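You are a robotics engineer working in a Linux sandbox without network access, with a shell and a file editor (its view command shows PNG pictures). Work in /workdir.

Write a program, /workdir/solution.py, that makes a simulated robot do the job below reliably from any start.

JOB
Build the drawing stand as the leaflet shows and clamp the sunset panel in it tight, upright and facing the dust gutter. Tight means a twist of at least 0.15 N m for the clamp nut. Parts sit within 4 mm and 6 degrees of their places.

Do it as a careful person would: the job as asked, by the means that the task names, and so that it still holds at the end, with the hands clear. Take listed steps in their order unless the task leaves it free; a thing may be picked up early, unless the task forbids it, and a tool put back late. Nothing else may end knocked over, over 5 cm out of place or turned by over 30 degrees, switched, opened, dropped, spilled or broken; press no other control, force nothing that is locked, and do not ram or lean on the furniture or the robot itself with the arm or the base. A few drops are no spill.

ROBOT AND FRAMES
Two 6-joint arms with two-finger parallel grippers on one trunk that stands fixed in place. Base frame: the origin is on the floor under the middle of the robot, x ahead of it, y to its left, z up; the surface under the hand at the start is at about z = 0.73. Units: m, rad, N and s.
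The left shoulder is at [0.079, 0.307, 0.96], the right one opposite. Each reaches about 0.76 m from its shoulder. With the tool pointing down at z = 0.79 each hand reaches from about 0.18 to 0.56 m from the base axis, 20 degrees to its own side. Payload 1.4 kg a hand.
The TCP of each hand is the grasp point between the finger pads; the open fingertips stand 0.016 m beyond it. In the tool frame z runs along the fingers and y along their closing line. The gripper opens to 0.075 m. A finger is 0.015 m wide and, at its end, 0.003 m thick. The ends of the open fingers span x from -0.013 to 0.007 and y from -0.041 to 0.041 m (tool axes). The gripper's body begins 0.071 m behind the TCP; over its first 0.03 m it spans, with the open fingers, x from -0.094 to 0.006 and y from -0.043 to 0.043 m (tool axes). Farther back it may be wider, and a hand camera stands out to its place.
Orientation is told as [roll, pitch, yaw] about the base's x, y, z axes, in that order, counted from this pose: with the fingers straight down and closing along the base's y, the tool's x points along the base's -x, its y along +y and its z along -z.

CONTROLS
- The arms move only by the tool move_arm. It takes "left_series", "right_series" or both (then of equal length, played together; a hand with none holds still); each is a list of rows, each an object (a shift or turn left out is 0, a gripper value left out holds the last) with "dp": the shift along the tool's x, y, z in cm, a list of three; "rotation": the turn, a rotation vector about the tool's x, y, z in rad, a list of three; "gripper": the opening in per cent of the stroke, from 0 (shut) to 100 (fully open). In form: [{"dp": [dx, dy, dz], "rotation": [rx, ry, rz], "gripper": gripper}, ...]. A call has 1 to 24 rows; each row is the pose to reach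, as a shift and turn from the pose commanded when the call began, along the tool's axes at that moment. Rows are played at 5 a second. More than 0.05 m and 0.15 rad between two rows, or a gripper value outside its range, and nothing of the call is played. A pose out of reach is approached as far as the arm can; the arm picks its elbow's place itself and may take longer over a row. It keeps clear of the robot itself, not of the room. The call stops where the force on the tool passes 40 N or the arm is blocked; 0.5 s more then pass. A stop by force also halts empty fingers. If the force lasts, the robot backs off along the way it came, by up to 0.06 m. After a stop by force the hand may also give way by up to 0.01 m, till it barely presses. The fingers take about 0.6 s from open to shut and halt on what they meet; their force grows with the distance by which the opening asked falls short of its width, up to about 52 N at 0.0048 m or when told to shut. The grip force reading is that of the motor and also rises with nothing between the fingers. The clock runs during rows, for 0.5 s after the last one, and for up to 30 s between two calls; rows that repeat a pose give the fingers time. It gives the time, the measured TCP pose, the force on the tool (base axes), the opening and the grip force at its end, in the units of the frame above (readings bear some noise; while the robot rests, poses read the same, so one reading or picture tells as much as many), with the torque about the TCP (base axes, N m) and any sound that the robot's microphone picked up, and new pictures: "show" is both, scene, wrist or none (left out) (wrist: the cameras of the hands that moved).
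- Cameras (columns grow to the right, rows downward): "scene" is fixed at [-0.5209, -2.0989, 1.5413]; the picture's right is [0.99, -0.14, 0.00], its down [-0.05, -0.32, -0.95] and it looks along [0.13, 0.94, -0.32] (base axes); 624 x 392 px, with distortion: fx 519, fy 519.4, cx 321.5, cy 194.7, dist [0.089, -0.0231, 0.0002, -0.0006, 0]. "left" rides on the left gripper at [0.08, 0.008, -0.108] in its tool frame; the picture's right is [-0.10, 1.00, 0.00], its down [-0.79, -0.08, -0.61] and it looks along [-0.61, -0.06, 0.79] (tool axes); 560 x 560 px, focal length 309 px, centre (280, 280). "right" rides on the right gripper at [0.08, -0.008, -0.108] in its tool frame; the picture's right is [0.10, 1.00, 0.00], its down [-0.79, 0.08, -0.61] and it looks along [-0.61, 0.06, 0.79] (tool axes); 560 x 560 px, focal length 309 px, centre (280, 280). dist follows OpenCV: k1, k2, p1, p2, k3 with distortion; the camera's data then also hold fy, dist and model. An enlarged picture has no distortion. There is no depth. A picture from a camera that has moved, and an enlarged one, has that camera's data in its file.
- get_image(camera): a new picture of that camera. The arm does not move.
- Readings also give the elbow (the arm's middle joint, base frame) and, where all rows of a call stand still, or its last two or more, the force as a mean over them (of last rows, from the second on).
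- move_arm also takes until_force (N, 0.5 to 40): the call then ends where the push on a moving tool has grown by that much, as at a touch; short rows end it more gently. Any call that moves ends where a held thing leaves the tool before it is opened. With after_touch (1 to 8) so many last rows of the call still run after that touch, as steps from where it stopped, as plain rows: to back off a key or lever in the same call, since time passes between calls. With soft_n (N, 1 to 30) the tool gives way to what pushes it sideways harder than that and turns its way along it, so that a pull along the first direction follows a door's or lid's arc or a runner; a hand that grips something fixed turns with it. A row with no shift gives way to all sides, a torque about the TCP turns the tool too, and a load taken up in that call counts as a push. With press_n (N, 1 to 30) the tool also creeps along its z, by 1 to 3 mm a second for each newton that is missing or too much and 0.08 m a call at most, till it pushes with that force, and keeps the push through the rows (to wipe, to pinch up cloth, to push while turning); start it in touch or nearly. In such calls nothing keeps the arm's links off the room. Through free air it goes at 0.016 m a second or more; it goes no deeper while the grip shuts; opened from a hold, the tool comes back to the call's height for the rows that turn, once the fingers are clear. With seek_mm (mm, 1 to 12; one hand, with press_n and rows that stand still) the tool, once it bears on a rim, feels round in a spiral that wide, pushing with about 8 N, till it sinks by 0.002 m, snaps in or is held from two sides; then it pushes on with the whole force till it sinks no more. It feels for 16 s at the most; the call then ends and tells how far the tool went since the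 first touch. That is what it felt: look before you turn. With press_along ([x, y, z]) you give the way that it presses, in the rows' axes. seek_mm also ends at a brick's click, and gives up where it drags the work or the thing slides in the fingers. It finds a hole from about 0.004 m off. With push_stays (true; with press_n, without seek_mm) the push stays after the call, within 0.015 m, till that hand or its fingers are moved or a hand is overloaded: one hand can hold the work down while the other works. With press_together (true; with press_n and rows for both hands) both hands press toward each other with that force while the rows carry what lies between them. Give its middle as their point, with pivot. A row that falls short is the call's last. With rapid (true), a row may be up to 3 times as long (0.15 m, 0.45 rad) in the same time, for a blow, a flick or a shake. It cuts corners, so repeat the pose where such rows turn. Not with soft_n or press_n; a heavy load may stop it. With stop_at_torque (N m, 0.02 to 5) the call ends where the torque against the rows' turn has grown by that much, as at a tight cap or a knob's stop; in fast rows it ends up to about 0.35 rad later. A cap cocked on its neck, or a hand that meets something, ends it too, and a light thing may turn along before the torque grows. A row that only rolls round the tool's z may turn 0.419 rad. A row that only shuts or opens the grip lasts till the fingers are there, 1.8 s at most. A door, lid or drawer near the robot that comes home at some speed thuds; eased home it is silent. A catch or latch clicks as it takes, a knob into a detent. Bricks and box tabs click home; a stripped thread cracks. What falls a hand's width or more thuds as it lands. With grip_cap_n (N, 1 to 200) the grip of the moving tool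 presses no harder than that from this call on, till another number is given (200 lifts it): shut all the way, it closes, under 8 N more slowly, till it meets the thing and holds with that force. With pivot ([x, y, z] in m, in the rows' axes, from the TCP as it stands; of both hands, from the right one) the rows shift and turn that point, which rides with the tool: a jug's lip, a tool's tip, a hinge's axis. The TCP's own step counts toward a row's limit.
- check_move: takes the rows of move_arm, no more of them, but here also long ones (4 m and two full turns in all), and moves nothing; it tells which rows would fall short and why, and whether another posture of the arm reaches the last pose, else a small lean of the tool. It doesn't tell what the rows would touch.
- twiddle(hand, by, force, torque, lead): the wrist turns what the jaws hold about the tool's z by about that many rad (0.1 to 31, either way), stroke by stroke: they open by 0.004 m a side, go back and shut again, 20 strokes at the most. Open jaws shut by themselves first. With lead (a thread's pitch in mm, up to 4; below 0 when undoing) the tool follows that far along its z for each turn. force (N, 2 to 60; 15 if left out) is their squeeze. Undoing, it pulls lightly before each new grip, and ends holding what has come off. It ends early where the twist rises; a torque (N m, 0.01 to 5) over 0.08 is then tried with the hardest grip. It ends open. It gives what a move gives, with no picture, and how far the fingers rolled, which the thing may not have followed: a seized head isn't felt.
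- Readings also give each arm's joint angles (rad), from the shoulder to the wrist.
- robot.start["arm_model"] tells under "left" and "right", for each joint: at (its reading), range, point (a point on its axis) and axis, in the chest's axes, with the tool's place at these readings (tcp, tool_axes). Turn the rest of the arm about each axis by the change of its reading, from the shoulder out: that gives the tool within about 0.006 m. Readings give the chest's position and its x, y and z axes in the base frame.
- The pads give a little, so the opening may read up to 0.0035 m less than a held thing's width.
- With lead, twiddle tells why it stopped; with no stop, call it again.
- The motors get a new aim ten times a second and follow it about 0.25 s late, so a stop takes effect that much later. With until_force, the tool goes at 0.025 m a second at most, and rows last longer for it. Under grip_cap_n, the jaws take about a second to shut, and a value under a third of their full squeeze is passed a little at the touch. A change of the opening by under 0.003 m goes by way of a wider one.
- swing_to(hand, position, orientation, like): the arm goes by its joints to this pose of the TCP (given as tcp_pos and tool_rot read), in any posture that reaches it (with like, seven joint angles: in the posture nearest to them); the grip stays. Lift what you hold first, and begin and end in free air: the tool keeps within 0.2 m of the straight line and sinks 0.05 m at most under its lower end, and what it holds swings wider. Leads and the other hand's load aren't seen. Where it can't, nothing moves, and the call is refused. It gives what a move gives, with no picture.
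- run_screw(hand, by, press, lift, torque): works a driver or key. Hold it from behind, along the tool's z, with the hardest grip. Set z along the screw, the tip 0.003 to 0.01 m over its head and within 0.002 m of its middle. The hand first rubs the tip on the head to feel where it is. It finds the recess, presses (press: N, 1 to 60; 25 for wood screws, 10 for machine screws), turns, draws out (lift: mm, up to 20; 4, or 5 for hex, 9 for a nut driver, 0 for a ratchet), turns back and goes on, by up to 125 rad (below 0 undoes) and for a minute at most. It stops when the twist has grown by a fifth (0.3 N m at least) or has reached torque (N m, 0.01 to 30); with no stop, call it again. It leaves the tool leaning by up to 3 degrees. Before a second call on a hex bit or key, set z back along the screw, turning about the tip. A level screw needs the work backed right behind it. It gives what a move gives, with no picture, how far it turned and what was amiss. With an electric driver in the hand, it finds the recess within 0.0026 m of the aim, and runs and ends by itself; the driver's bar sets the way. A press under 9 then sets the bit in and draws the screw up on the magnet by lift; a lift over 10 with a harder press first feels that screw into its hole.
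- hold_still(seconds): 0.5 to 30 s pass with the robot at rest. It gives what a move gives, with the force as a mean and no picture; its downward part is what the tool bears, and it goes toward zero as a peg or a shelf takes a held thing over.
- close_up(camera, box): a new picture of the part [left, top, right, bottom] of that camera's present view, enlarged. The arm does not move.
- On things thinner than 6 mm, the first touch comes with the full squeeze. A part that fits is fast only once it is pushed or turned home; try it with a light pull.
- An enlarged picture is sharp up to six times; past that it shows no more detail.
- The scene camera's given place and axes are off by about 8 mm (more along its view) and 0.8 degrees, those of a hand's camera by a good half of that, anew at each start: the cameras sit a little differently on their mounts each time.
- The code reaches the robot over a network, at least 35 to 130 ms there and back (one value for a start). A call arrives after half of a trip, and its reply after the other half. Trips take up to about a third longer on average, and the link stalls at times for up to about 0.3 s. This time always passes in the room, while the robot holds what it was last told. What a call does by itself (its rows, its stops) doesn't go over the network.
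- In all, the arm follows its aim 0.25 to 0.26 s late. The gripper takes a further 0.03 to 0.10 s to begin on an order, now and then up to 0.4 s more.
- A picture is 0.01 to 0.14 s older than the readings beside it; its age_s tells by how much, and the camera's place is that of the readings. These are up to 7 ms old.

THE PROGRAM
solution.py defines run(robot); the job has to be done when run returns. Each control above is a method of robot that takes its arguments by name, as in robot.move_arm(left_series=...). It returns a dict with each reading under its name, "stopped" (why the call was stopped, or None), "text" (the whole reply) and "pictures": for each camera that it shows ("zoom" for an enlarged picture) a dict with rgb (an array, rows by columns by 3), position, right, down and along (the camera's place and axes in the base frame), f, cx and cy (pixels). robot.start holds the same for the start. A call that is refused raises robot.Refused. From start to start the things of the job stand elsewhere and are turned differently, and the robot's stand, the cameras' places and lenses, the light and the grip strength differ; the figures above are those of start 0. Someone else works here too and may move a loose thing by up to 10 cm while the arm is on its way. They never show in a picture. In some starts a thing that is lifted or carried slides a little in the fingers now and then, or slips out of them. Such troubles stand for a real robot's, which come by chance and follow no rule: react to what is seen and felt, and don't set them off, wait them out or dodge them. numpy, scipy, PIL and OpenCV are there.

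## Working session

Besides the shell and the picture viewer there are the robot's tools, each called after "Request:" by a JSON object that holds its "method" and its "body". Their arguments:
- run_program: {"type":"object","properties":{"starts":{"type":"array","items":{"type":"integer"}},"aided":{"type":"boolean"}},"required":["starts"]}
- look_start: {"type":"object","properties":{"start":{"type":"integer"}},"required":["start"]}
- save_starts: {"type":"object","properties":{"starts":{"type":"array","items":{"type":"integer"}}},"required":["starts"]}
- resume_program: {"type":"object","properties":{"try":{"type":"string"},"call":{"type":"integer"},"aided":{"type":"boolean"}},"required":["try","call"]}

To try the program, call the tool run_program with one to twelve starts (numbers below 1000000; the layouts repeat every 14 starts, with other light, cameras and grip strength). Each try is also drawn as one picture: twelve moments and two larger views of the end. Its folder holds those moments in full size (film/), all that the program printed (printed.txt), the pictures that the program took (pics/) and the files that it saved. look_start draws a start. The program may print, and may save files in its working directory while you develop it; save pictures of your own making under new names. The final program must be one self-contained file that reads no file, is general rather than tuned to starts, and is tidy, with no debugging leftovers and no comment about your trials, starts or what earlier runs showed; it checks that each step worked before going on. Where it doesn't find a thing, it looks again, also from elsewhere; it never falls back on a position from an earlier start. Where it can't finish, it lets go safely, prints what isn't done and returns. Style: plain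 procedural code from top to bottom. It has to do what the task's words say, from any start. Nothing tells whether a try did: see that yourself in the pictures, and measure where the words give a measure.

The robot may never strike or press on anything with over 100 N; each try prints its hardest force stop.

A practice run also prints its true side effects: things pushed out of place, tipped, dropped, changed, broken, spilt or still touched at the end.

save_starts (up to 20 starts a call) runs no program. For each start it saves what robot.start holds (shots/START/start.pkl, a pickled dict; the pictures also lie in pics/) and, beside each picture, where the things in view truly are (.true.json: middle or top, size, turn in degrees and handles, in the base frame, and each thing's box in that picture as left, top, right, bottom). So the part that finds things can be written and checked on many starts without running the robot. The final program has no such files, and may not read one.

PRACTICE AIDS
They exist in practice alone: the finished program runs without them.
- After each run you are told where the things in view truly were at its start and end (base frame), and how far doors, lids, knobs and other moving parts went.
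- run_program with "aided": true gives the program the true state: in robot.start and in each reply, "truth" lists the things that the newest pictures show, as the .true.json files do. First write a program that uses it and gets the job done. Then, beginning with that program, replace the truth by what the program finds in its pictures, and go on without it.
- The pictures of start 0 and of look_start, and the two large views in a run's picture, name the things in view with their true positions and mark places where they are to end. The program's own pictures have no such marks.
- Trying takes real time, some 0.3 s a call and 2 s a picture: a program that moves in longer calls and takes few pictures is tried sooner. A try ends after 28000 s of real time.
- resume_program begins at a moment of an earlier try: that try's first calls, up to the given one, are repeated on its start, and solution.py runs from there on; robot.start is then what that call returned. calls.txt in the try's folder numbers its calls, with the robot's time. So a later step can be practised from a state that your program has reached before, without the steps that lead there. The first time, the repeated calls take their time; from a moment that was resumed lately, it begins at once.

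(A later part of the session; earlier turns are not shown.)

```bash
cd /workdir && cat mk.sh && wc -l src/*.py dev/*.py
```

```text
#!/bin/bash
# mk.sh            -> final solution;  mk.sh exp.py -> with the dev harness and that experiment
cd /workdir
if [ -z "$1" ]; then cat src/p[0-9]*.py > solution.py; else cat src/p[0-9]*.py dev/harness.py "$1" > solution.py; fi
python -c "import ast;ast.parse(open('/workdir/solution.py').read())"
  154 src/p1_frames.py
  141 src/p2_models.py
  121 src/p3_filter.py
  182 src/p4_edges.py
  237 src/p5_motion.py
   79 src/p6_look.py
  212 src/p7_grasp.py
  135 src/p8_build.py
   29 dev/common.py
   25 dev/e1.py
   16 dev/e2.py
   73 dev/harness.py
   44 dev/kin.py
    7 dev/lib0.py
   38 dev/models0.py
    8 dev/mont.py
   22 dev/ov.py
    5 dev/t_carry.py
    9 dev/t_col.py
   13 dev/t_gamma.py
   15 dev/t_plan.py
    7 dev/t_sv.py
   25 dev/t_track.py
   98 dev/vis0.py
 1695 total
```

```bash
cd /workdir && cat src/p1*.py src/p2*.py src/p3*.py
```

```text
"""Build the drawing stand and clamp the sunset panel in it.

The hand cameras find the parts by their outlines and follow them by their edges. One Kalman filter holds the
places of all parts and the errors of both arms, so each picture also calibrates the arm that took it.
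Poses are 4 x 4 matrices, small motions are twists (shift, then rotation vector), lengths are metres.
"""
import itertools
import math
from types import SimpleNamespace

import cv2
import numpy as np
from scipy.sparse.csgraph import dijkstra
from scipy.spatial.transform import Rotation

PI = math.pi
MM = 1e-3
TABLE_Z = 0.73
BOARD_Z = 0.739
X, Y, Z = 0, 1, 2
inv = np.linalg.inv
norm = np.linalg.norm


class Failed(Exception):
    """A step did not work out."""


# ---------------------------------------------------------------- frames

def frame(position=(0, 0, 0), rotation=np.eye(3)):
    position = np.asarray(position, float)
    T = np.zeros(np.broadcast_shapes(position.shape[:-1], rotation.shape[:-2]) + (4, 4))
    T[..., :3, :3], T[..., :3, 3], T[..., 3, 3] = rotation, position, 1
    return T


def shift(x=0.0, y=0.0, z=0.0):
    return frame(np.stack(np.broadcast_arrays(x, y, z), -1))


def turn(axis, angle):
    T = np.tile(np.eye(4), np.shape(angle) + (1, 1))
    i, j = (axis + 1) % 3, (axis + 2) % 3
    T[..., i, i] = T[..., j, j] = np.cos(angle)
    T[..., j, i] = np.sin(angle)
    T[..., i, j] = -T[..., j, i]
    return T


def twist(x):
    x = np.array(x, float)
    return frame(x[..., :3], Rotation.from_rotvec(x[..., 3:]).as_matrix())


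def untwist(T):
    return np.concatenate([T[..., :3, 3], Rotation.from_matrix(T[..., :3, :3]).as_rotvec()], -1)


def adjoint(T):
    """The matrix that takes a twist from the frame T to the frame in which T is given."""
    R = T[:3, :3]
    return np.block([[R, np.cross(T[:3, 3], R.T).T], [np.zeros((3, 3)), R]])


def apply(T, points):
    return points @ np.swapaxes(T[..., :3, :3], -1, -2) + T[..., None, :3, 3]


def heading(T):
    return math.atan2(T[1, 0], T[0, 0])


def wrap(angle):
    return (angle + PI) % (2 * PI) - PI


def between(A, B, count):
    """Poses on the straight way from A (left out) to B."""
    return A @ twist(np.arange(1, count + 1)[:, None] / count * untwist(inv(A) @ B))


# ---------------------------------------------------------------- arms

DOWN = turn(Y, PI)
JOINT_AXES = (Z, Y, Y, Y, Z, X)
LINKS = (shift(), shift(0.02), shift(z=0.264), shift(0.245, 0, 0.06), shift(0.074), shift())
FLANGE = shift(0.1663, 0, -0.044) @ turn(Y, PI / 2)
JOINT_LOW = np.array([-2.0, -1.536, -1.536, -1.536, -1.536, -2.059])
JOINT_HIGH = np.array([2.0, 2.059, 1.483, 1.536, 1.536, 2.059])
LINK_MASSES = ((1, 1.4, (0, 0, 0.13)), (2, 1.0, (0.12, 0, 0.05)), (3, 0.47, (0.06, 0, 0)),
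               (4, 0.4, (0.02, 0, 0)), (5, 0.6, (0.08, 0, -0.02)))
JOINT_GIVE = np.array([0, 0.7, 0.7, 8, 11, 0]) * 1e-3


def chain(root, angles):
    """Frames of the six links and, last, of the tool."""
    frames = [root]
    for j in range(6):
        frames.append(frames[-1] @ LINKS[j] @ turn(JOINT_AXES[j], angles[..., j]))
    return frames[1:] + [frames[-1] @ FLANGE]


def solve_chain(root, T):
    """Joint angles for tool poses, and how much farther the arm could stretch."""
    T = inv(root) @ T @ inv(FLANGE)
    x, y, z = T[..., 0, 3], T[..., 1, 3], T[..., 2, 3]
    swing = np.arctan2(y, x)
    M = turn(Z, -swing) @ T
    pitch = np.arctan2(-M[..., 2, 0], M[..., 0, 0])
    out, up = np.hypot(x, y) - 0.02 - 0.074 * np.cos(pitch), z + 0.074 * np.sin(pitch)
    span, upper, fore = np.hypot(out, up), 0.264, math.hypot(0.245, 0.06)
    bend = np.arccos(np.clip((span ** 2 - upper ** 2 - fore ** 2) / (2 * upper * fore), -1, 1))
    shoulder = np.arctan2(out, up) - np.arctan2(fore * np.sin(bend), upper + fore * np.cos(bend))
    elbow = bend - math.atan2(0.245, 0.06)
    angles = [swing, shoulder, elbow, pitch - shoulder - elbow, np.arcsin(np.clip(M[..., 1, 0], -1, 1)),
              np.arctan2(-M[..., 1, 2], M[..., 1, 1])]
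    return np.stack(angles, -1), upper + fore - span


def sag(angles):
    """How far the arm's weight bends each joint beyond its reading."""
    frames, torque = chain(np.eye(4), angles), np.zeros(angles.shape)
    for link, mass, middle in LINK_MASSES:
        at = frames[link][..., :3, :3] @ middle + frames[link][..., :3, 3]
        for j in range(link + 1):
            arm, axis = at - frames[j][..., :3, 3], frames[j][..., :3, JOINT_AXES[j]]
            torque[..., j] += 9.81 * mass * (axis[..., 1] * arm[..., 0] - axis[..., 0] * arm[..., 1])
    return torque * JOINT_GIVE


def true_chain(hand, joints=None):
    """Where the links truly are at these joint readings."""
    joints = hand.joints if joints is None else joints
    return chain(hand.root, joints + hand.zero + hand.play + sag(joints))


def tool_pose(hand):
    return true_chain(hand)[6]


def camera_pose(hand):
    return tool_pose(hand) @ hand.mount


def joints_for(hand, T):
    """Joint readings at which the tool truly is at T, and the room left to the nearest limit."""
    angles, slack = solve_chain(hand.root, T)
    joints = angles - hand.zero - hand.play
    joints = joints - sag(joints)
    room = np.minimum(np.minimum(joints, angles) - JOINT_LOW, JOINT_HIGH - np.maximum(joints, angles)).min(-1)
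    return joints, np.minimum(room, 10 * slack)


# ---------------------------------------------------------------- shapes of the things (mm)
# An edge sample is a point, its edge's direction, and for the outline of a round thing the signed radius.

def line(a, b, count):
    a, b = np.array(a, float), np.array(b, float)
    t = np.arange(1, count + 1)[:, None] / (count + 1)
    return np.c_[a + t * (b - a), np.tile((b - a) / norm(b - a), (count, 1)), np.zeros(count)]


def rectangle(x0, x1, y0, y1, z, nx, ny):
    return np.vstack([line((x0, y, z), (x1, y, z), nx) for y in (y0, y1)]
                     + [line((x, y0, z), (x, y1, z), ny) for x in (x0, x1)])


def cuboid(box, nx, ny, nz):
    return np.vstack([rectangle(*box[:4], z, nx, ny) for z in box[4:]]
                     + [line((x, y, box[4]), (x, y, box[5]), nz) for x in box[:2] for y in box[2:4]])


def circle(x, y, z, radius, count):
    a = np.arange(count) * 2 * PI / count
    return np.c_[x + radius * np.cos(a), y + radius * np.sin(a), z + 0 * a, -np.sin(a), np.cos(a), 0 * a, 0 * a]


def rod(x, y, z0, z1, radius, count):
    return np.vstack([line((x, y, z0), (x, y, z1), count) + [0, 0, 0, 0, 0, 0, r] for r in (-radius, radius)])


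def carve(box, pockets):
    """Boxes that fill a box but for its pockets (x0, x1, y0, y1, floor)."""
    xs = sorted({*box[0:2], *(v for p in pockets for v in p[0:2])})
    ys = sorted({*box[2:4], *(v for p in pockets for v in p[2:4])})
    boxes = []
    for y0, y1 in zip(ys, ys[1:]):
        for x0, x1 in zip(xs, xs[1:]):
            top = min([box[5]] + [p[4] for p in pockets if p[0] <= x0 < p[1] and p[2] <= y0 < p[3]])
            if boxes and boxes[-1][1:] == [x0, y0, y1, box[4], top]:
                boxes[-1][1] = x1
            elif top > box[4]:
                boxes.append([x0, x1, y0, y1, box[4], top])
    return boxes


def shape(edges, boxes):
    boxes = np.array(boxes, float).reshape(-1, 3, 2) * MM
    return SimpleNamespace(edges=np.vstack(edges) * [MM, MM, MM, 1, 1, 1, MM], boxes=boxes,
                           bounds=np.c_[boxes[:, :, 0].min(0), boxes[:, :, 1].max(0)])


def base_shape():
    body, recess = [-120, 120, -65, 65, 0, 30], [-101, 101, -53, -17, 25.5]
    mortises = [[x - 9.5, x + 9.5, 34.5, 45.5, 8] for x in (-70, 70)]
    edges = [cuboid(body, 30, 18, 5), rectangle(*recess[:4], 30, 24, 6), rectangle(*recess, 12, 3)]
    edges += [rectangle(*m[:4], 30, 7, 5) for m in mortises] + [rod(x, 5, 30, 40, 3, 4) for x in (-80, 80)]
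    return shape(edges, carve(body, mortises + [recess]) + [[x - 2, x + 2, 3, 7, 30, 44] for x in (-80, 80)])


def post_shape():
    body = [-13, 13, -9, 9, -75, 75]
    edges = [cuboid(body, 7, 5, 24)]
    for s in (-1, 1):
        edges += [line((x, y, 75 * s), (x, y, 93.5 * s), 5) for x in (-9, 9) for y in (-5, 5)]
        edges.append(rectangle(-7.5, 7.5, -3.5, 3.5, 95 * s, 5, 2))
    return shape(edges, [body, [-9, 9, -5, 5, -93.5, 93.5], [-7.5, 7.5, -3.5, 3.5, -95, 95]])


def ledge_shape():
    body, groove = [-100, 100, -18, 18, 0, 24], [-92.2, 92.2, 6.45, 13.55, 8.5]
    edges = [cuboid(body, 28, 8, 5), rectangle(*groove[:4], 24, 26, 2)]
    return shape(edges + [circle(x, -7, 24, 3.6, 12) for x in (-80, 80)], carve(body, [groove]))


def gutter_shape():
    body = [-100, 100, -17, 17, 0, 20]
    return shape([cuboid(body, 36, 8, 4)], [body])


def rail_shape():
    body, mortises = [-95, 95, -11, 11, 0, 22], [[x - 9.5, x + 9.5, -5.5, 5.5, 0] for x in (-70, 70)]
    edges = [cuboid(body, 30, 6, 6), rod(0, 0, 22, 45, 3, 8)] + [rectangle(*m[:4], 22, 6, 4) for m in mortises]
    return shape(edges, carve(body, mortises) + [[-2, 2, -2, 2, 22, 47]])


def panel_shape():
    body = [-90, 90, -3, 3, 0, 163]
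    return shape([cuboid(body, 30, 0, 30)], [body])


def clamp_shape():
    plate = [-25, 25, -26.5, 26.5, 12, 22]
    edges = [rectangle(*plate[:4], 22, 14, 14), rectangle(*plate[:4], 0, 14, 0), circle(0, 7.6, 22, 3.7, 14)]
    edges += [line((x, y, 0), (x, y, 22), 6) for x in plate[:2] for y in plate[2:4]]
    edges += [line((x, -10, 12), (x, 18, 12), 8) for x in plate[:2]]
    return shape(edges, [plate, [-25, 25, -26.5, -23.5, 0, 12], [-25, 25, 21.5, 26.5, 0, 12]])


def nut_shape():
    edges = [circle(0, 0, 14, 12.9, 24), circle(0, 0, 14, 4.3, 12), circle(0, 0, 4, 13.7, 24), rod(0, 0, 4, 14, 13.7, 4)]
    corners = 12.8 * np.exp(1j * np.radians([15, 30, 45, 60, 75]))
    return shape(edges, [[-c.real, c.real, -c.imag, c.imag, 4, 14] for c in corners] + [[-4, 4, -4, 4, 0, 4]])


def block_shape():
    body = [-70, 70, -35, 35, 0, 28]
    return shape([cuboid(body, 24, 12, 6)], carve(body, [[-70, 70, -3.5, 3.5, 8]]))


def board_shape():
    """Only the near half of the drawing board is used; its frame lies in the middle of its front edge."""
    edges = [line((-370, 0, z), (370, 0, z), 80) for z in (0, 9)] + [line((x, 0, 9), (x, 260, 9), 30) for x in (-370, 370)]
    return shape(edges, [[-370, 370, 0, 490, 0, 9]])


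FINGER_Z = np.array([16, 11, 5, -3, -11, -22, -35, -47, -60])
FINGER_BACK = np.interp(-FINGER_Z, [-16, -5, 37, 52], [-5, -15.5, -54, -94])
FINGER_THICK = np.interp(-FINGER_Z, [-16, -7, 0, 11, 47], [3, 4.4, 5.5, 7.5, 22])


def finger_edges(width):
    """The outline of both fingers as their camera sees it, in the tool's frame."""
    half, edges = width / 2 / MM, []
    for s in (-1, 1):
        edges += [line((5.3, s * (half + 4.4), 6.8), (5.5, s * (half + 7.45), -11.2), 8),
                  line((5.5, s * (half + 7.45), -11.2), (5.9, s * (half + 22.2), -47.2), 16),
                  line((6.7, s * (half + 0.5), 13.55), (6.7, s * (half + 2.5), 13.55), 4),
                  line((-15.45, s * half, 4.8), (-53.85, s * (half + 2.6), -37.2), 20)]
    return np.vstack(edges) * [MM, MM, MM, 1, 1, 1, MM]


def gripper_boxes(width):
    half, boxes = width / 2 / MM, [[-94, 6, -60, 60, -88, -60]]
    for k, s in itertools.product(range(1, len(FINGER_Z)), (-1, 1)):
        boxes.append([FINGER_BACK[k], 7, *sorted((s * half, s * (half + FINGER_THICK[k]))), FINGER_Z[k], FINGER_Z[k - 1]])
    return np.array(boxes).reshape(-1, 3, 2) * MM


SHAPES = {"base": base_shape(), "post 1": post_shape(), "post 2": post_shape(), "ledge": ledge_shape(),
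          "gutter": gutter_shape(), "rail": rail_shape(), "panel": panel_shape(), "clamp": clamp_shape(),
          "nut": nut_shape(), "block": block_shape(), "board": board_shape()}


# ---------------------------------------------------------------- what is known, and how surely
# A hand has 24 states: the place of its root, its joints' zeros, their play, and its camera's mount.
# A thing has 6: its pose, in the frame of what carries it (a hand, another thing, or None for the room).

ROOT_DOUBT = [0.015, 0.006, 0.002, 0.005, 0.007, 0.002]
ZERO_DOUBT = [0.012, 0.012, 0.012, 0.055, 0.035, 0.04]
PLAY_DOUBT = np.array([0.0012, 0.0012, 0.0015, 0.003, 0.003, 0.003])
MOUNT_DOUBT = [0.005, 0.005, 0.005, 0.006, 0.006, 0.006]
ROOT_LEAN = -0.019


def read_pose(reading, name):
    return frame(reading[name + "_tcp_pos"], Rotation.from_euler("xyz", reading[name + "_tool_rot"]).as_matrix()) @ DOWN


def picture_pose(picture):
    axes = np.c_[picture["right"], picture["down"], picture["along"]]
    return frame(picture["position"], Rotation.from_matrix(axes).as_matrix())


def new_world(robot):
    start, hands, things = robot.start, [], {}
    for name, side in (("left", 1), ("right", -1)):
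        shoulder, tool = shift(0.06, 0.3 * side, 0.96), read_pose(start, name)
        mount = inv(tool) @ picture_pose(start["pictures"][name])
        hands.append(SimpleNamespace(
            name=name, side=side, at=24 * len(hands), shoulder=shoulder, root=shoulder @ turn(Y, ROOT_LEAN),
            zero=np.zeros(6), play=np.zeros(6), given_mount=mount, mount=mount, aim=tool,
            joints=solve_chain(shoulder, tool)[0], width=start[name + "_grip_width"]))
    for name, form in SHAPES.items():
        things[name] = SimpleNamespace(name=name, kind=name.split()[0], shape=form, at=48 + 6 * len(things),
                                       pose=None, carrier=None)
    doubt = np.r_[np.tile(np.r_[ROOT_DOUBT, ZERO_DOUBT, PLAY_DOUBT, MOUNT_DOUBT], 2), np.ones(6 * len(things))]
    return SimpleNamespace(robot=robot, reading=start, hands=hands, things=things, cov=np.diag(doubt ** 2),
                           random=np.random.default_rng(0))


def known(w):
    return [thing for thing in w.things.values() if thing.pose is not None]


def other_hand(w, hand):
    return w.hands[hand is w.hands[0]]


def is_hand(carrier):
    return hasattr(carrier, "joints")


def place_of(item):
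    """The pose in the room of a thing, of a hand's tool, or of the room itself (None)."""
    if item is None:
        return np.eye(4)
    return tool_pose(item) if is_hand(item) else place_of(item.carrier) @ item.pose


def sensitivity(w, item):
    """How the states move a thing or a tool, as twists in the room's frame."""
    if item is None:
        return np.zeros((6, len(w.cov)))
    if is_hand(item):
        J = sensitivity(w, None)
        axes = np.array([adjoint(F)[:, 3 + axis] for F, axis in zip(true_chain(item), JOINT_AXES)]).T
        J[:, item.at:item.at + 18] = np.c_[adjoint(item.root), axes, axes]
    else:
        J = sensitivity(w, item.carrier)
        J[:, item.at:item.at + 6] = adjoint(place_of(item))
    return J


def as_seen(w, hand, item):
    """The pose of a thing or tool in a hand's camera, and how the states move it there, in its own axes."""
    T, camera = place_of(item), camera_pose(hand)
    J = sensitivity(w, item) - sensitivity(w, hand)
    J[:, hand.at + 18:hand.at + 24] -= adjoint(camera)
    return inv(camera) @ T, adjoint(inv(T)) @ J


def learn(w, G, change, information):
    """Kalman step: a measurement with this information has changed the estimate of G times the states."""
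    gain = w.cov @ G.T
    spread = G @ gain
    step = gain @ np.linalg.solve(spread, change)
    w.cov = w.cov - gain @ np.linalg.solve(np.eye(len(G)) + information @ spread, information) @ gain.T
    w.cov = (w.cov + w.cov.T) / 2
    for hand in w.hands:
        root, zero, play, mount = step[hand.at:hand.at + 24].reshape(4, 6)
        hand.root, hand.mount = hand.root @ twist(root), hand.mount @ twist(mount)
        hand.zero, hand.play = hand.zero + zero, hand.play + play
    for thing in known(w):
        thing.pose = thing.pose @ twist(step[thing.at:thing.at + 6])


def add_doubt(w, thing, doubt, about=None):
    """The thing may have moved by about this much, in the frame `about` (else the room's axes at its middle)."""
    T = place_of(thing)
    if about is None:
        about = frame(apply(T, thing.shape.bounds.mean(1)[None])[0])
    A = adjoint(inv(T) @ about) * doubt
    w.cov[thing.at:thing.at + 6, thing.at:thing.at + 6] += A @ A.T


def assume(w, thing, carrier, T, doubt, about=None):
    """Start afresh with a thing: it is at T in the room and moves with the carrier."""
    thing.carrier, thing.pose = carrier, inv(place_of(carrier)) @ T
    w.cov[thing.at:thing.at + 6] = w.cov[:, thing.at:thing.at + 6] = 0
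    add_doubt(w, thing, doubt, about)


def note_joints(w, hand, tool):
    """Take in the pose that a tool reads; a joint that has moved settles anew within its play."""
    joints = solve_chain(hand.shoulder, tool)[0]
    moved = abs(joints - hand.joints)
    keep = np.exp(-moved.sum() / 1.5 - 0.1 * np.minimum(moved / 0.01, 1))
    play = slice(hand.at + 12, hand.at + 18)
    w.cov[play] *= keep[:, None]
    w.cov[:, play] *= keep
    w.cov[play, play] += np.diag((1 - keep ** 2) * PLAY_DOUBT ** 2)
    hand.joints, hand.play = joints, hand.play * keep
```

```bash
cd /workdir && cat src/p4*.py src/p5*.py
```

```text
# ---------------------------------------------------------------- following things by their edges

DIRECTIONS = 12
EDGE_NOISE = 0.35
INDEPENDENT_EDGES = 20


def new_view(hand, picture):
    """Gradients of a picture and, for each edge direction, the distance to the nearest such edge."""
    light = cv2.GaussianBlur((picture["rgb"].astype(np.float32) / 255) ** 2.2, (0, 0), 0.7)
    gx, gy = (cv2.Scharr(351 * (light + 0.004) ** 0.227, -1, k, 1 - k) / 2 for k in (1, 0))
    edge = cv2.Canny(gx.astype(np.int16), gy.astype(np.int16), 40, 70, L2gradient=True) > 0
    sector = np.arctan2(2 * (gx * gy).sum(2), (gx * gx - gy * gy).sum(2)) * DIRECTIONS / (2 * PI)
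    distance = []
    for k in range(DIRECTIONS):
        alike = edge & (abs((sector - k + DIRECTIONS / 2) % DIRECTIONS - DIRECTIONS / 2) < 1.2)
        distance.append(cv2.distanceTransform((~alike).astype(np.uint8), cv2.DIST_L2, 3))
    return SimpleNamespace(hand=hand, picture=picture, f=picture["f"], size=len(light),
                           centre=np.array([picture["cx"], picture["cy"]]) - 0.5, distance=np.minimum(distance, 99),
                           gradients=[cv2.Scharr(light, -1, k, 1 - k) / 32 for k in (1, 0)],
                           gain=80 * (cv2.GaussianBlur(light, (0, 0), 1.5) + 0.004) ** -0.773)


def project(view, points):
    return view.f * points[..., :2] / np.maximum(points[..., 2:], 0.01) + view.centre


def pixel_of(view, uv):
    """Rows and columns for picture points, kept inside the picture."""
    uv = np.clip(uv + 0.5, 0, view.size - 1).astype(int)
    return uv[..., 1], uv[..., 0]


def hidden_by(points, T, boxes, margin):
    """Which points (camera frame) lie behind the boxes of a thing at T (camera frame)."""
    eye = inv(T)[:3, 3]
    rays = (points @ T[:3, :3])[:, None] + 1e-12
    t0, t1 = (boxes[:, :, 0] - margin - eye) / rays, (boxes[:, :, 1] + margin - eye) / rays
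    enter, leave = np.minimum(t0, t1).max(2), np.maximum(t0, t1).min(2)
    reach = 1 - 3 * max(margin, 0) / norm(points, axis=1)[:, None]
    return ((enter < leave) & (enter < reach) & (leave > 0)).any(1)


def sight_blockers(w, hand, item):
    """Everything but the item that may hide it from the hand's camera, as poses with boxes."""
    to_camera = inv(camera_pose(hand))
    blockers = [(to_camera @ place_of(t), t.shape.boxes) for t in known(w) if t is not item and t.kind != "board"]
    blockers += [(to_camera @ tool_pose(h), gripper_boxes(h.width)) for h in w.hands]
    return blockers + [(to_camera, PLATFORM)]


def in_sight(view, points, blockers):
    uv = project(view, points)
    seen = (points[:, 2] > 0.03) & (uv > 4).all(1) & (uv < view.size - 5).all(1)
    for T, boxes in blockers:
        seen[seen] = ~hidden_by(points[seen], T, boxes, 0.0007)
    return seen


def visible_edges(view, form, T, blockers):
    """Points and directions (the thing's frame) of the edge samples that the camera sees with the thing at T."""
    points, along, radius = form.edges[:, :3], form.edges[:, 3:6], form.edges[:, 6:]
    rays = points - inv(T)[:3, 3]
    across = np.cross(rays / norm(rays, axis=1)[:, None], along)
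    points = points + radius * across / (norm(across, axis=1)[:, None] + 1e-9)
    seen = in_sight(view, apply(T, points), blockers) & (norm(across, axis=1) > 0.25)
    seen[seen] = ~hidden_by(apply(T, points[seen]), T, form.boxes, -0.0001)
    return points[seen], along[seen]


def edge_normals(view, T, points, along):
    uv = project(view, apply(T, points))
    step = project(view, apply(T, points + 1e-4 * along)) - uv
    return uv, step[..., ::-1] * [-1, 1] / (norm(step, axis=-1)[..., None] + 1e-12)


def find_edges(view, uv, normals, radius):
    """How far along each normal the likeliest edge lies, and how clear it is (0 to 1)."""
    steps, tangents = np.arange(-radius - 1, radius + 1.1, 0.5), normals[:, ::-1] * [1, -1]
    across, along, gain = 0, 0, view.gain[pixel_of(view, uv)][:, None] / 3
    for side in (-1.2, 0, 1.2):
        at = ((uv + side * tangents)[:, None] + steps[:, None] * normals[:, None]).astype(np.float32)
        gx, gy = (cv2.remap(g, at, None, cv2.INTER_CUBIC) * gain for g in view.gradients)
        across = across + gx * normals[:, None, :1] + gy * normals[:, None, 1:]
        along = along + gx * tangents[:, None, :1] + gy * tangents[:, None, 1:]
    across, along = norm(across, axis=2), norm(along, axis=2)[:, 1:-1]
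    before, peak, after, steps = across[:, :-2], across[:, 1:-1], across[:, 2:], steps[1:-1]
    merit = (peak >= before) * (peak > after) * (peak > 2.5) * (peak > 2 * along) * np.sqrt(peak)
    merit = merit * np.exp(-0.5 * (steps / (0.6 * radius)) ** 2)
    best = np.arange(len(uv)), merit.argmax(1)
    before, peak, after = before[best], peak[best], after[best]
    fine = np.clip(0.25 * (before - after) / (before - 2 * peak + after - 1e-9), -0.5, 0.5)
    return steps[best[1]] + fine, (merit[best] > 0) * peak / (peak + 6)


def edge_jacobian(view, T, points, normals):
    seen = apply(T, points)
    depth = seen[:, 2:]
    pull = view.f / depth * np.c_[normals, -(normals * seen[:, :2]).sum(1)[:, None] / depth] @ T[:3, :3]
    return np.c_[pull, np.cross(points, pull)]


def refine_pose(view, form, expected, spread, change, blockers):
    """Pull a shape onto the nearest edges, starting at `expected` changed by a twist."""
    prior = inv(spread)
    for k, radius in enumerate((4, 3, 2, 2)):
        T = expected @ twist(change)
        if k % 2 == 0:
            points, along = visible_edges(view, form, T, blockers)
        if len(points) < 15:
            return None
        uv, normals = edge_normals(view, T, points, along)
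        offset, clarity = find_edges(view, uv, normals, radius)
        found = uv + offset[:, None] * normals
        for _ in range(3):
            miss = ((found - project(view, apply(T, points))) * normals).sum(1)
            weight = clarity / (1 + (miss / (0.3 * radius)) ** 2) ** 2
            weight = weight * min(0.5, 2 * INDEPENDENT_EDGES / len(points)) / EDGE_NOISE ** 2
            J = edge_jacobian(view, T, points, normals)
            information = J.T @ (J * weight[:, None])
            T = T @ twist(np.linalg.solve(information + prior, J.T @ (weight * miss) - prior @ change))
            change = untwist(inv(expected) @ T)
    match = (np.sqrt(clarity) * np.exp(-0.5 * (miss / 0.7) ** 2)).mean()
    surprise = change @ prior @ change
    return SimpleNamespace(change=change, information=information, count=len(points), surprise=surprise,
                           share=((abs(miss) < 0.9) & (clarity > 0)).mean(), merit=match - 0.004 * surprise)


def likely_changes(w, view, points, along, expected, spread):
    """A few twists, within the spread, that bring edge samples near to edges: a swarm that narrows step by step."""
    pick = w.random.permutation(len(points))[:90]
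    points, along = points[pick], along[pick]
    root = np.linalg.cholesky(spread)
    effect = edge_jacobian(view, expected, points, edge_normals(view, expected, points, along)[1]) @ root
    _, pixels, axes = np.linalg.svd(effect / math.sqrt(len(points)), full_matrices=False)
    root, blur = root @ axes.T, pixels[0] / 2
    swarm = w.random.normal(size=(int(np.clip(120 * pixels[1], 200, 2500)), 6)) * 1.3
    while blur > 0.5:
        uv, normals = edge_normals(view, expected @ twist(swarm @ root.T), points, along)
        sector = np.rint(np.arctan2(normals[..., 1], normals[..., 0]) * DIRECTIONS / PI).astype(int) % DIRECTIONS
        distance = view.distance[(sector, *pixel_of(view, uv))]
        merit = (1 / (1 + (distance / max(blur, 1.2)) ** 2)).mean(1) - 0.003 * (swarm ** 2).sum(1)
        ranked, leaders = swarm[np.argsort(-merit)], []
        while len(ranked) and len(leaders) < 16:
            leaders.append(ranked[0])
            ranked = ranked[norm((ranked - ranked[0]) * pixels, axis=1) > max(0.7 * blur, 1.5)]
        blur *= 0.62
        if blur <= 0.5:
            return list(np.array(leaders[:3]) @ root.T)
        parents = np.array(leaders)[(len(leaders) * w.random.random(min(len(swarm), 900)) ** 2).astype(int)]
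        swarm = np.r_[leaders, parents + w.random.normal(size=parents.shape) * np.minimum(0.6, blur / pixels)]
    return []


def fit_shape(w, view, form, expected, spread, blockers):
    """The best fit of a shape that is expected at a pose in the camera with this covariance, or None."""
    points, along = visible_edges(view, form, expected, blockers)
    if len(points) < 15:
        return None
    starts = [np.zeros(6)] + likely_changes(w, view, points, along, expected, spread)
    fits = [refine_pose(view, form, expected, spread, change, blockers) for change in starts]
    return max((fit for fit in fits if fit), key=lambda fit: fit.merit, default=None)


def fit_thing(w, view, thing):
    expected, G = as_seen(w, view.hand, thing)
    fit = fit_shape(w, view, thing.shape, expected, G @ w.cov @ G.T, sight_blockers(w, view.hand, thing))
    if fit:
        fit.G = G
    return fit


def follow_fingers(w, view):
    """Learn from the fingers' outline how the camera sits on the hand."""
    expected, G = as_seen(w, view.hand, view.hand)
    form = SimpleNamespace(edges=finger_edges(view.hand.width), boxes=np.zeros((0, 3, 2)))
    fit = fit_shape(w, view, form, expected, G @ w.cov @ G.T, [])
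    if fit and fit.share > 0.6:
        learn(w, G, fit.change, fit.information)
    return fit


# ---------------------------------------------------------------- keeping clear

PLATFORM = np.array([[[-0.2, 0.185], [-0.42, 0.42], [0.83, 0.89]]])
TABLE = np.array([[[-1, 2], [-2, 2], [0, TABLE_Z]]])
# In the drawing board's frame: the leaflet that stands on it, and the other kit with its leaflet beside it.
NEIGHBOURS = np.array([[-340, 100, 278 + 24 * k, 480, 0, 80 + 66 * k] for k in range(4)]
                      + [[-1200, -425, 20, 400, 0, 55], [-1200, -590, 0, 400, 0, 170], [-1200, -430, 260, 480, 0, 280]]
                      ).reshape(-1, 3, 2) * MM
# Balls (x, y, z, radius) that cover the links, by link.
ARM_BALLS = {1: np.array([[0, 0, z, 45] for z in (0, 70, 140, 210, 264)]) * MM,
             2: np.array([[x, 0, min(x, 60), 40] for x in (50, 100, 150, 200, 245)]) * MM,
             3: np.array([[37, 0, 30, 36], [74, 0, 0, 36], [74, 0, 60, 40]]) * MM,
             6: np.array([[-44, 0, z, 33] for z in (-100, -130, -160, -185)]
                         + [[x, y, -76, 17] for x in (-79, -56, -32, -9) for y in (-44, -15, 15, 44)]
                         + [[x, 0, -119, 15] for x in (0, 30, 60)] + [[87, y, -119, 19] for y in (-8, 8)]) * MM}
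FINGER_BALLS = np.array([[x, thick / 2, min(z, 14.5), thick / 2] for z, back, thick in zip(FINGER_Z, FINGER_BACK, FINGER_THICK)
                         for x in np.linspace(back + thick / 2, 7 - thick / 2, 3)]) * MM
FREE_GAP = 0.015
ARMS_GAP = 0.015


def finger_balls(width):
    finger = FINGER_BALLS + [0, width / 2, 0, 0]
    return np.r_[finger, finger * [1, -1, 1, 1]]


def thing_balls(thing):
    """Points all through a thing, as balls without size."""
    axes = [np.linspace(low, high, int((high - low) / 0.03) + 2) for low, high in thing.shape.bounds]
    return np.array(list(itertools.product(*axes, [0.0])))


def moved_balls(T, balls):
    middles = apply(T, balls[:, :3])
    return np.concatenate([middles, np.broadcast_to(balls[:, 3:], middles.shape[:-1] + (1,))], -1)


def arm_balls(hand, joints, width, load=None):
    frames = true_chain(hand, joints)
    parts = [moved_balls(frames[link], balls) for link, balls in ARM_BALLS.items()]
    parts.append(moved_balls(frames[6], finger_balls(width)))
    if load:
        parts.append(moved_balls(frames[6] @ load.pose, thing_balls(load)))
    return np.concatenate(parts, -2)


def box_distance(points, boxes):
    beyond = abs(points[..., None, :] - boxes.mean(2)) - np.ptp(boxes, axis=2) / 2
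    return (norm(np.maximum(beyond, 0), axis=-1) + np.minimum(beyond.max(-1), 0)).min(-1)


def gap_to(balls, solids):
    """The least distance of each set of balls from solids (poses with boxes); beyond 5 cm it is only a bound."""
    least = np.ones(balls.shape[:-2])
    for T, boxes in solids:
        points = (balls[..., :3] - T[:3, 3]) @ T[:3, :3]
        gap = box_distance(points, np.c_[boxes[:, :, 0].min(0), boxes[:, :, 1].max(0)][None]) - balls[..., 3]
        near = gap < 0.05
        if len(boxes) > 1 and near.any():
            gap[near] = box_distance(points[near], boxes) - balls[..., 3][near]
        least = np.minimum(least, gap.min(-1))
    return least


def gap_between(balls, others):
    apart = norm(balls[..., :, None, :3] - others[..., None, :, :3], axis=-1)
    return (apart - balls[..., :, None, 3] - others[..., None, :, 3]).min((-1, -2))


def held_by(w, hand):
    return next((thing for thing in known(w) if thing.carrier is hand), None)


def solids(w, without=()):
    """All that stands still, but for the things with these names."""
    found = [(np.eye(4), PLATFORM), (np.eye(4), TABLE)]
    found += [(place_of(t), t.shape.boxes) for t in known(w) if not is_hand(t.carrier) and t.name not in without]
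    if w.things["board"].pose is not None:
        found.append((place_of(w.things["board"]), NEIGHBOURS))
    return found


def clearance(w, hand, joints):
    """How far the arm, with what it holds, keeps from everything at each row of joint readings."""
    other = other_hand(w, hand)
    balls = arm_balls(hand, joints, hand.width, held_by(w, hand))
    others = arm_balls(other, other.joints, other.width, held_by(w, other))
    return np.minimum(gap_to(balls, solids(w)), gap_between(balls, others) - ARMS_GAP)


JOINT_LEVER = np.array([0.45, 0.45, 0.4, 0.25, 0.2, 0.13])


def free_route(w, hand, goal):
    """Postures, from the present one to the goal, between which the joints can turn evenly without a touch."""
    ends = np.array([hand.joints, goal])
    end_gaps = clearance(w, hand, ends) - 0.002
    tools = true_chain(hand, ends)[6]
    raised = [shift(z=up) @ T @ shift(z=-back) for T in tools for up in (0, 0.05, 0.12, 0.2) for back in (0, 0.06, 0.12)]
    raised, room = joints_for(hand, np.array(raised))
    spare = ends[0] + w.random.random((90, 1)) * (ends[1] - ends[0]) + w.random.normal(size=(90, 6)) * 0.45
    spare = np.r_[raised[room > 0], np.clip(spare - [0, 0.3, 0.2, 0, 0, 0], JOINT_LOW + 0.15, JOINT_HIGH - 0.15)]
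    nodes = np.r_[ends, spare[clearance(w, hand, spare) > FREE_GAP]]
    length = norm((nodes[:, None] - nodes) * JOINT_LEVER, axis=2)
    cost, passed = length + 0.05, set()
    for _ in range(300):
        before = dijkstra(cost, indices=1, return_predecessors=True)[1]
        if before[0] < 0:
            break
        route = [0]
        while route[-1] != 1:
            route.append(before[route[-1]])
        for i, j in zip(route, route[1:]):
            if (i, j) in passed:
                continue
            way = np.linspace(nodes[i], nodes[j], int(length[i, j] / 0.015) + 3)
            from_ends = norm((way[:, None] - ends) * JOINT_LEVER, axis=2)
            if (clearance(w, hand, way) < np.minimum(FREE_GAP, (end_gaps + 0.1 * from_ends).min(1))).any():
                cost[i, j] = cost[j, i] = 0
                break
            passed.add((i, j))
        else:
            return nodes[route]
    raise Failed(f"the {hand.name} arm has no free way")


# ---------------------------------------------------------------- moving

STROKE = 0.075
SHAKE = np.outer([1, -0.85, 0.7, -0.55, 0.4, -0.2, 0], [3, 5, -6, 14, -14, 12]) * 1e-3


def take_reading(w, reading):
    w.reading = reading
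    for hand in w.hands:
        note_joints(w, hand, read_pose(reading, hand.name))
        hand.width = reading[hand.name + "_grip_width"]


def aimed_joints(hand):
    return solve_chain(hand.shoulder, hand.aim)[0]


def aimed_pose(hand):
    """Where the tool would truly be if nothing held it back."""
    return true_chain(hand, aimed_joints(hand))[6]


def play(w, moves, opening=None, **options):
    """Play rows of joint readings, given as (hand, rows) pairs of equal length. Tells why it stopped, or None."""
    for first in range(0, len(moves[0][1]), 24):
        series, aims = {}, {}
        for hand, rows in moves:
            aims[hand.name] = chain(hand.shoulder, np.array(rows[first:first + 24]))[6]
            grip = {} if opening is None else {"gripper": float(np.clip(100 * opening / STROKE, 0, 100))}
            series[hand.name + "_series"] = [{"dp": (100 * x[:3]).tolist(), "rotation": x[3:].tolist(), **grip}
                                             for x in untwist(inv(hand.aim) @ aims[hand.name])]
        take_reading(w, w.robot.move_arm(**series, **options))
        for hand, _ in moves:
            hand.aim = read_pose(w.reading, hand.name) if w.reading["stopped"] else aims[hand.name][-1]
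        if w.reading["stopped"]:
            break
    return w.reading["stopped"]


def evenly(hand, postures, pace):
    """Rows through these postures, starting at the present aim, with the tool moving `pace` metres a row at most."""
    rows = [aimed_joints(hand)]
    for goal in postures:
        fine = chain(hand.shoulder, np.linspace(rows[-1], goal, 9))[6]
        steps = untwist(inv(fine[:-1]) @ fine[1:])
        longest = 8 * max(norm(steps[:, :3], axis=1).max(), norm(steps[:, 3:], axis=1).max() / 3)
        rows += list(np.linspace(rows[-1], goal, int(longest / pace) + 2)[1:])
    return rows[1:]


def go_through(w, hand, postures, pace, exactly=False, opening=None):
    """Move through free air. To end exactly, a dying shake frees the joints from their friction."""
    rows = evenly(hand, postures, pace)
    stopped = play(w, [(hand, rows + list(rows[-1] + SHAKE if exactly else []))], opening)
    off = untwist(inv(hand.aim) @ read_pose(w.reading, hand.name))
    if exactly or norm(off[:3]) > 0.004 or norm(off[3:]) > 0.025:
        hand.aim = hand.aim @ twist(off * (0.6 if norm(off[:3]) < 0.002 else 1))
    if stopped or norm(off[:3]) > 0.02 or norm(off[3:]) > 0.1:
        raise Failed(f"the {hand.name} arm did not get there ({stopped or 'it fell short'})")


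def travel(w, hand, joints, opening=None):
    """Go to a posture by a way that touches nothing."""
    if norm((joints - hand.joints) * JOINT_LEVER) > 0.003:
        go_through(w, hand, free_route(w, hand, joints)[1:], 0.03 if held_by(w, hand) else 0.043)
    if opening is not None and abs(opening - hand.width) > 0.002:
        set_grip(w, hand, opening)


def postures_for(hand, poses):
    joints, room = joints_for(hand, np.array(poses))
    if room.min() < -0.02:
        raise Failed(f"a pose is out of the {hand.name} arm's reach")
    return joints


def straight(A, B):
    step = untwist(inv(A) @ B)
    return between(A, B, int(max(norm(step[:3]) / 0.02, norm(step[3:]) / 0.1)) + 1)


def glide(w, hand, T, pace=0.02, exactly=False, opening=None):
    """Take the tool straight to the pose T."""
    go_through(w, hand, postures_for(hand, straight(tool_pose(hand), T)), pace, exactly, opening)


def settle(w, hand, T, points, tolerance):
    """Correct the tool by its readings until these points (tool frame) are where they would be with it at T."""
    for _ in range(10):
        miss = (apply(tool_pose(hand), points) - apply(T, points)) * [1, 1, 0.6]
        if norm(miss, axis=1).max() < tolerance:
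            break
        glide(w, hand, T, 0.008, True)
        tolerance *= 1.08


def ease(w, hand, poses, tremor=0.5, **options):
    """Aim the tool at these poses, a row each, whether or not something holds it back. A tremor keeps the joints free."""
    rows = postures_for(hand, poses)
    rows[:-1] += tremor * SHAKE[0] * (-1) ** np.arange(len(rows) - 1)[:, None]
    return play(w, [(hand, rows)], **options)


def set_grip(w, hand, opening, **options):
    play(w, [(hand, [aimed_joints(hand)])], opening, **options)


def park(w, hand):
    travel(w, hand, np.array([0.35 * hand.side, -0.35, 0.2, 1.25, 0, 0]), STROKE)
```

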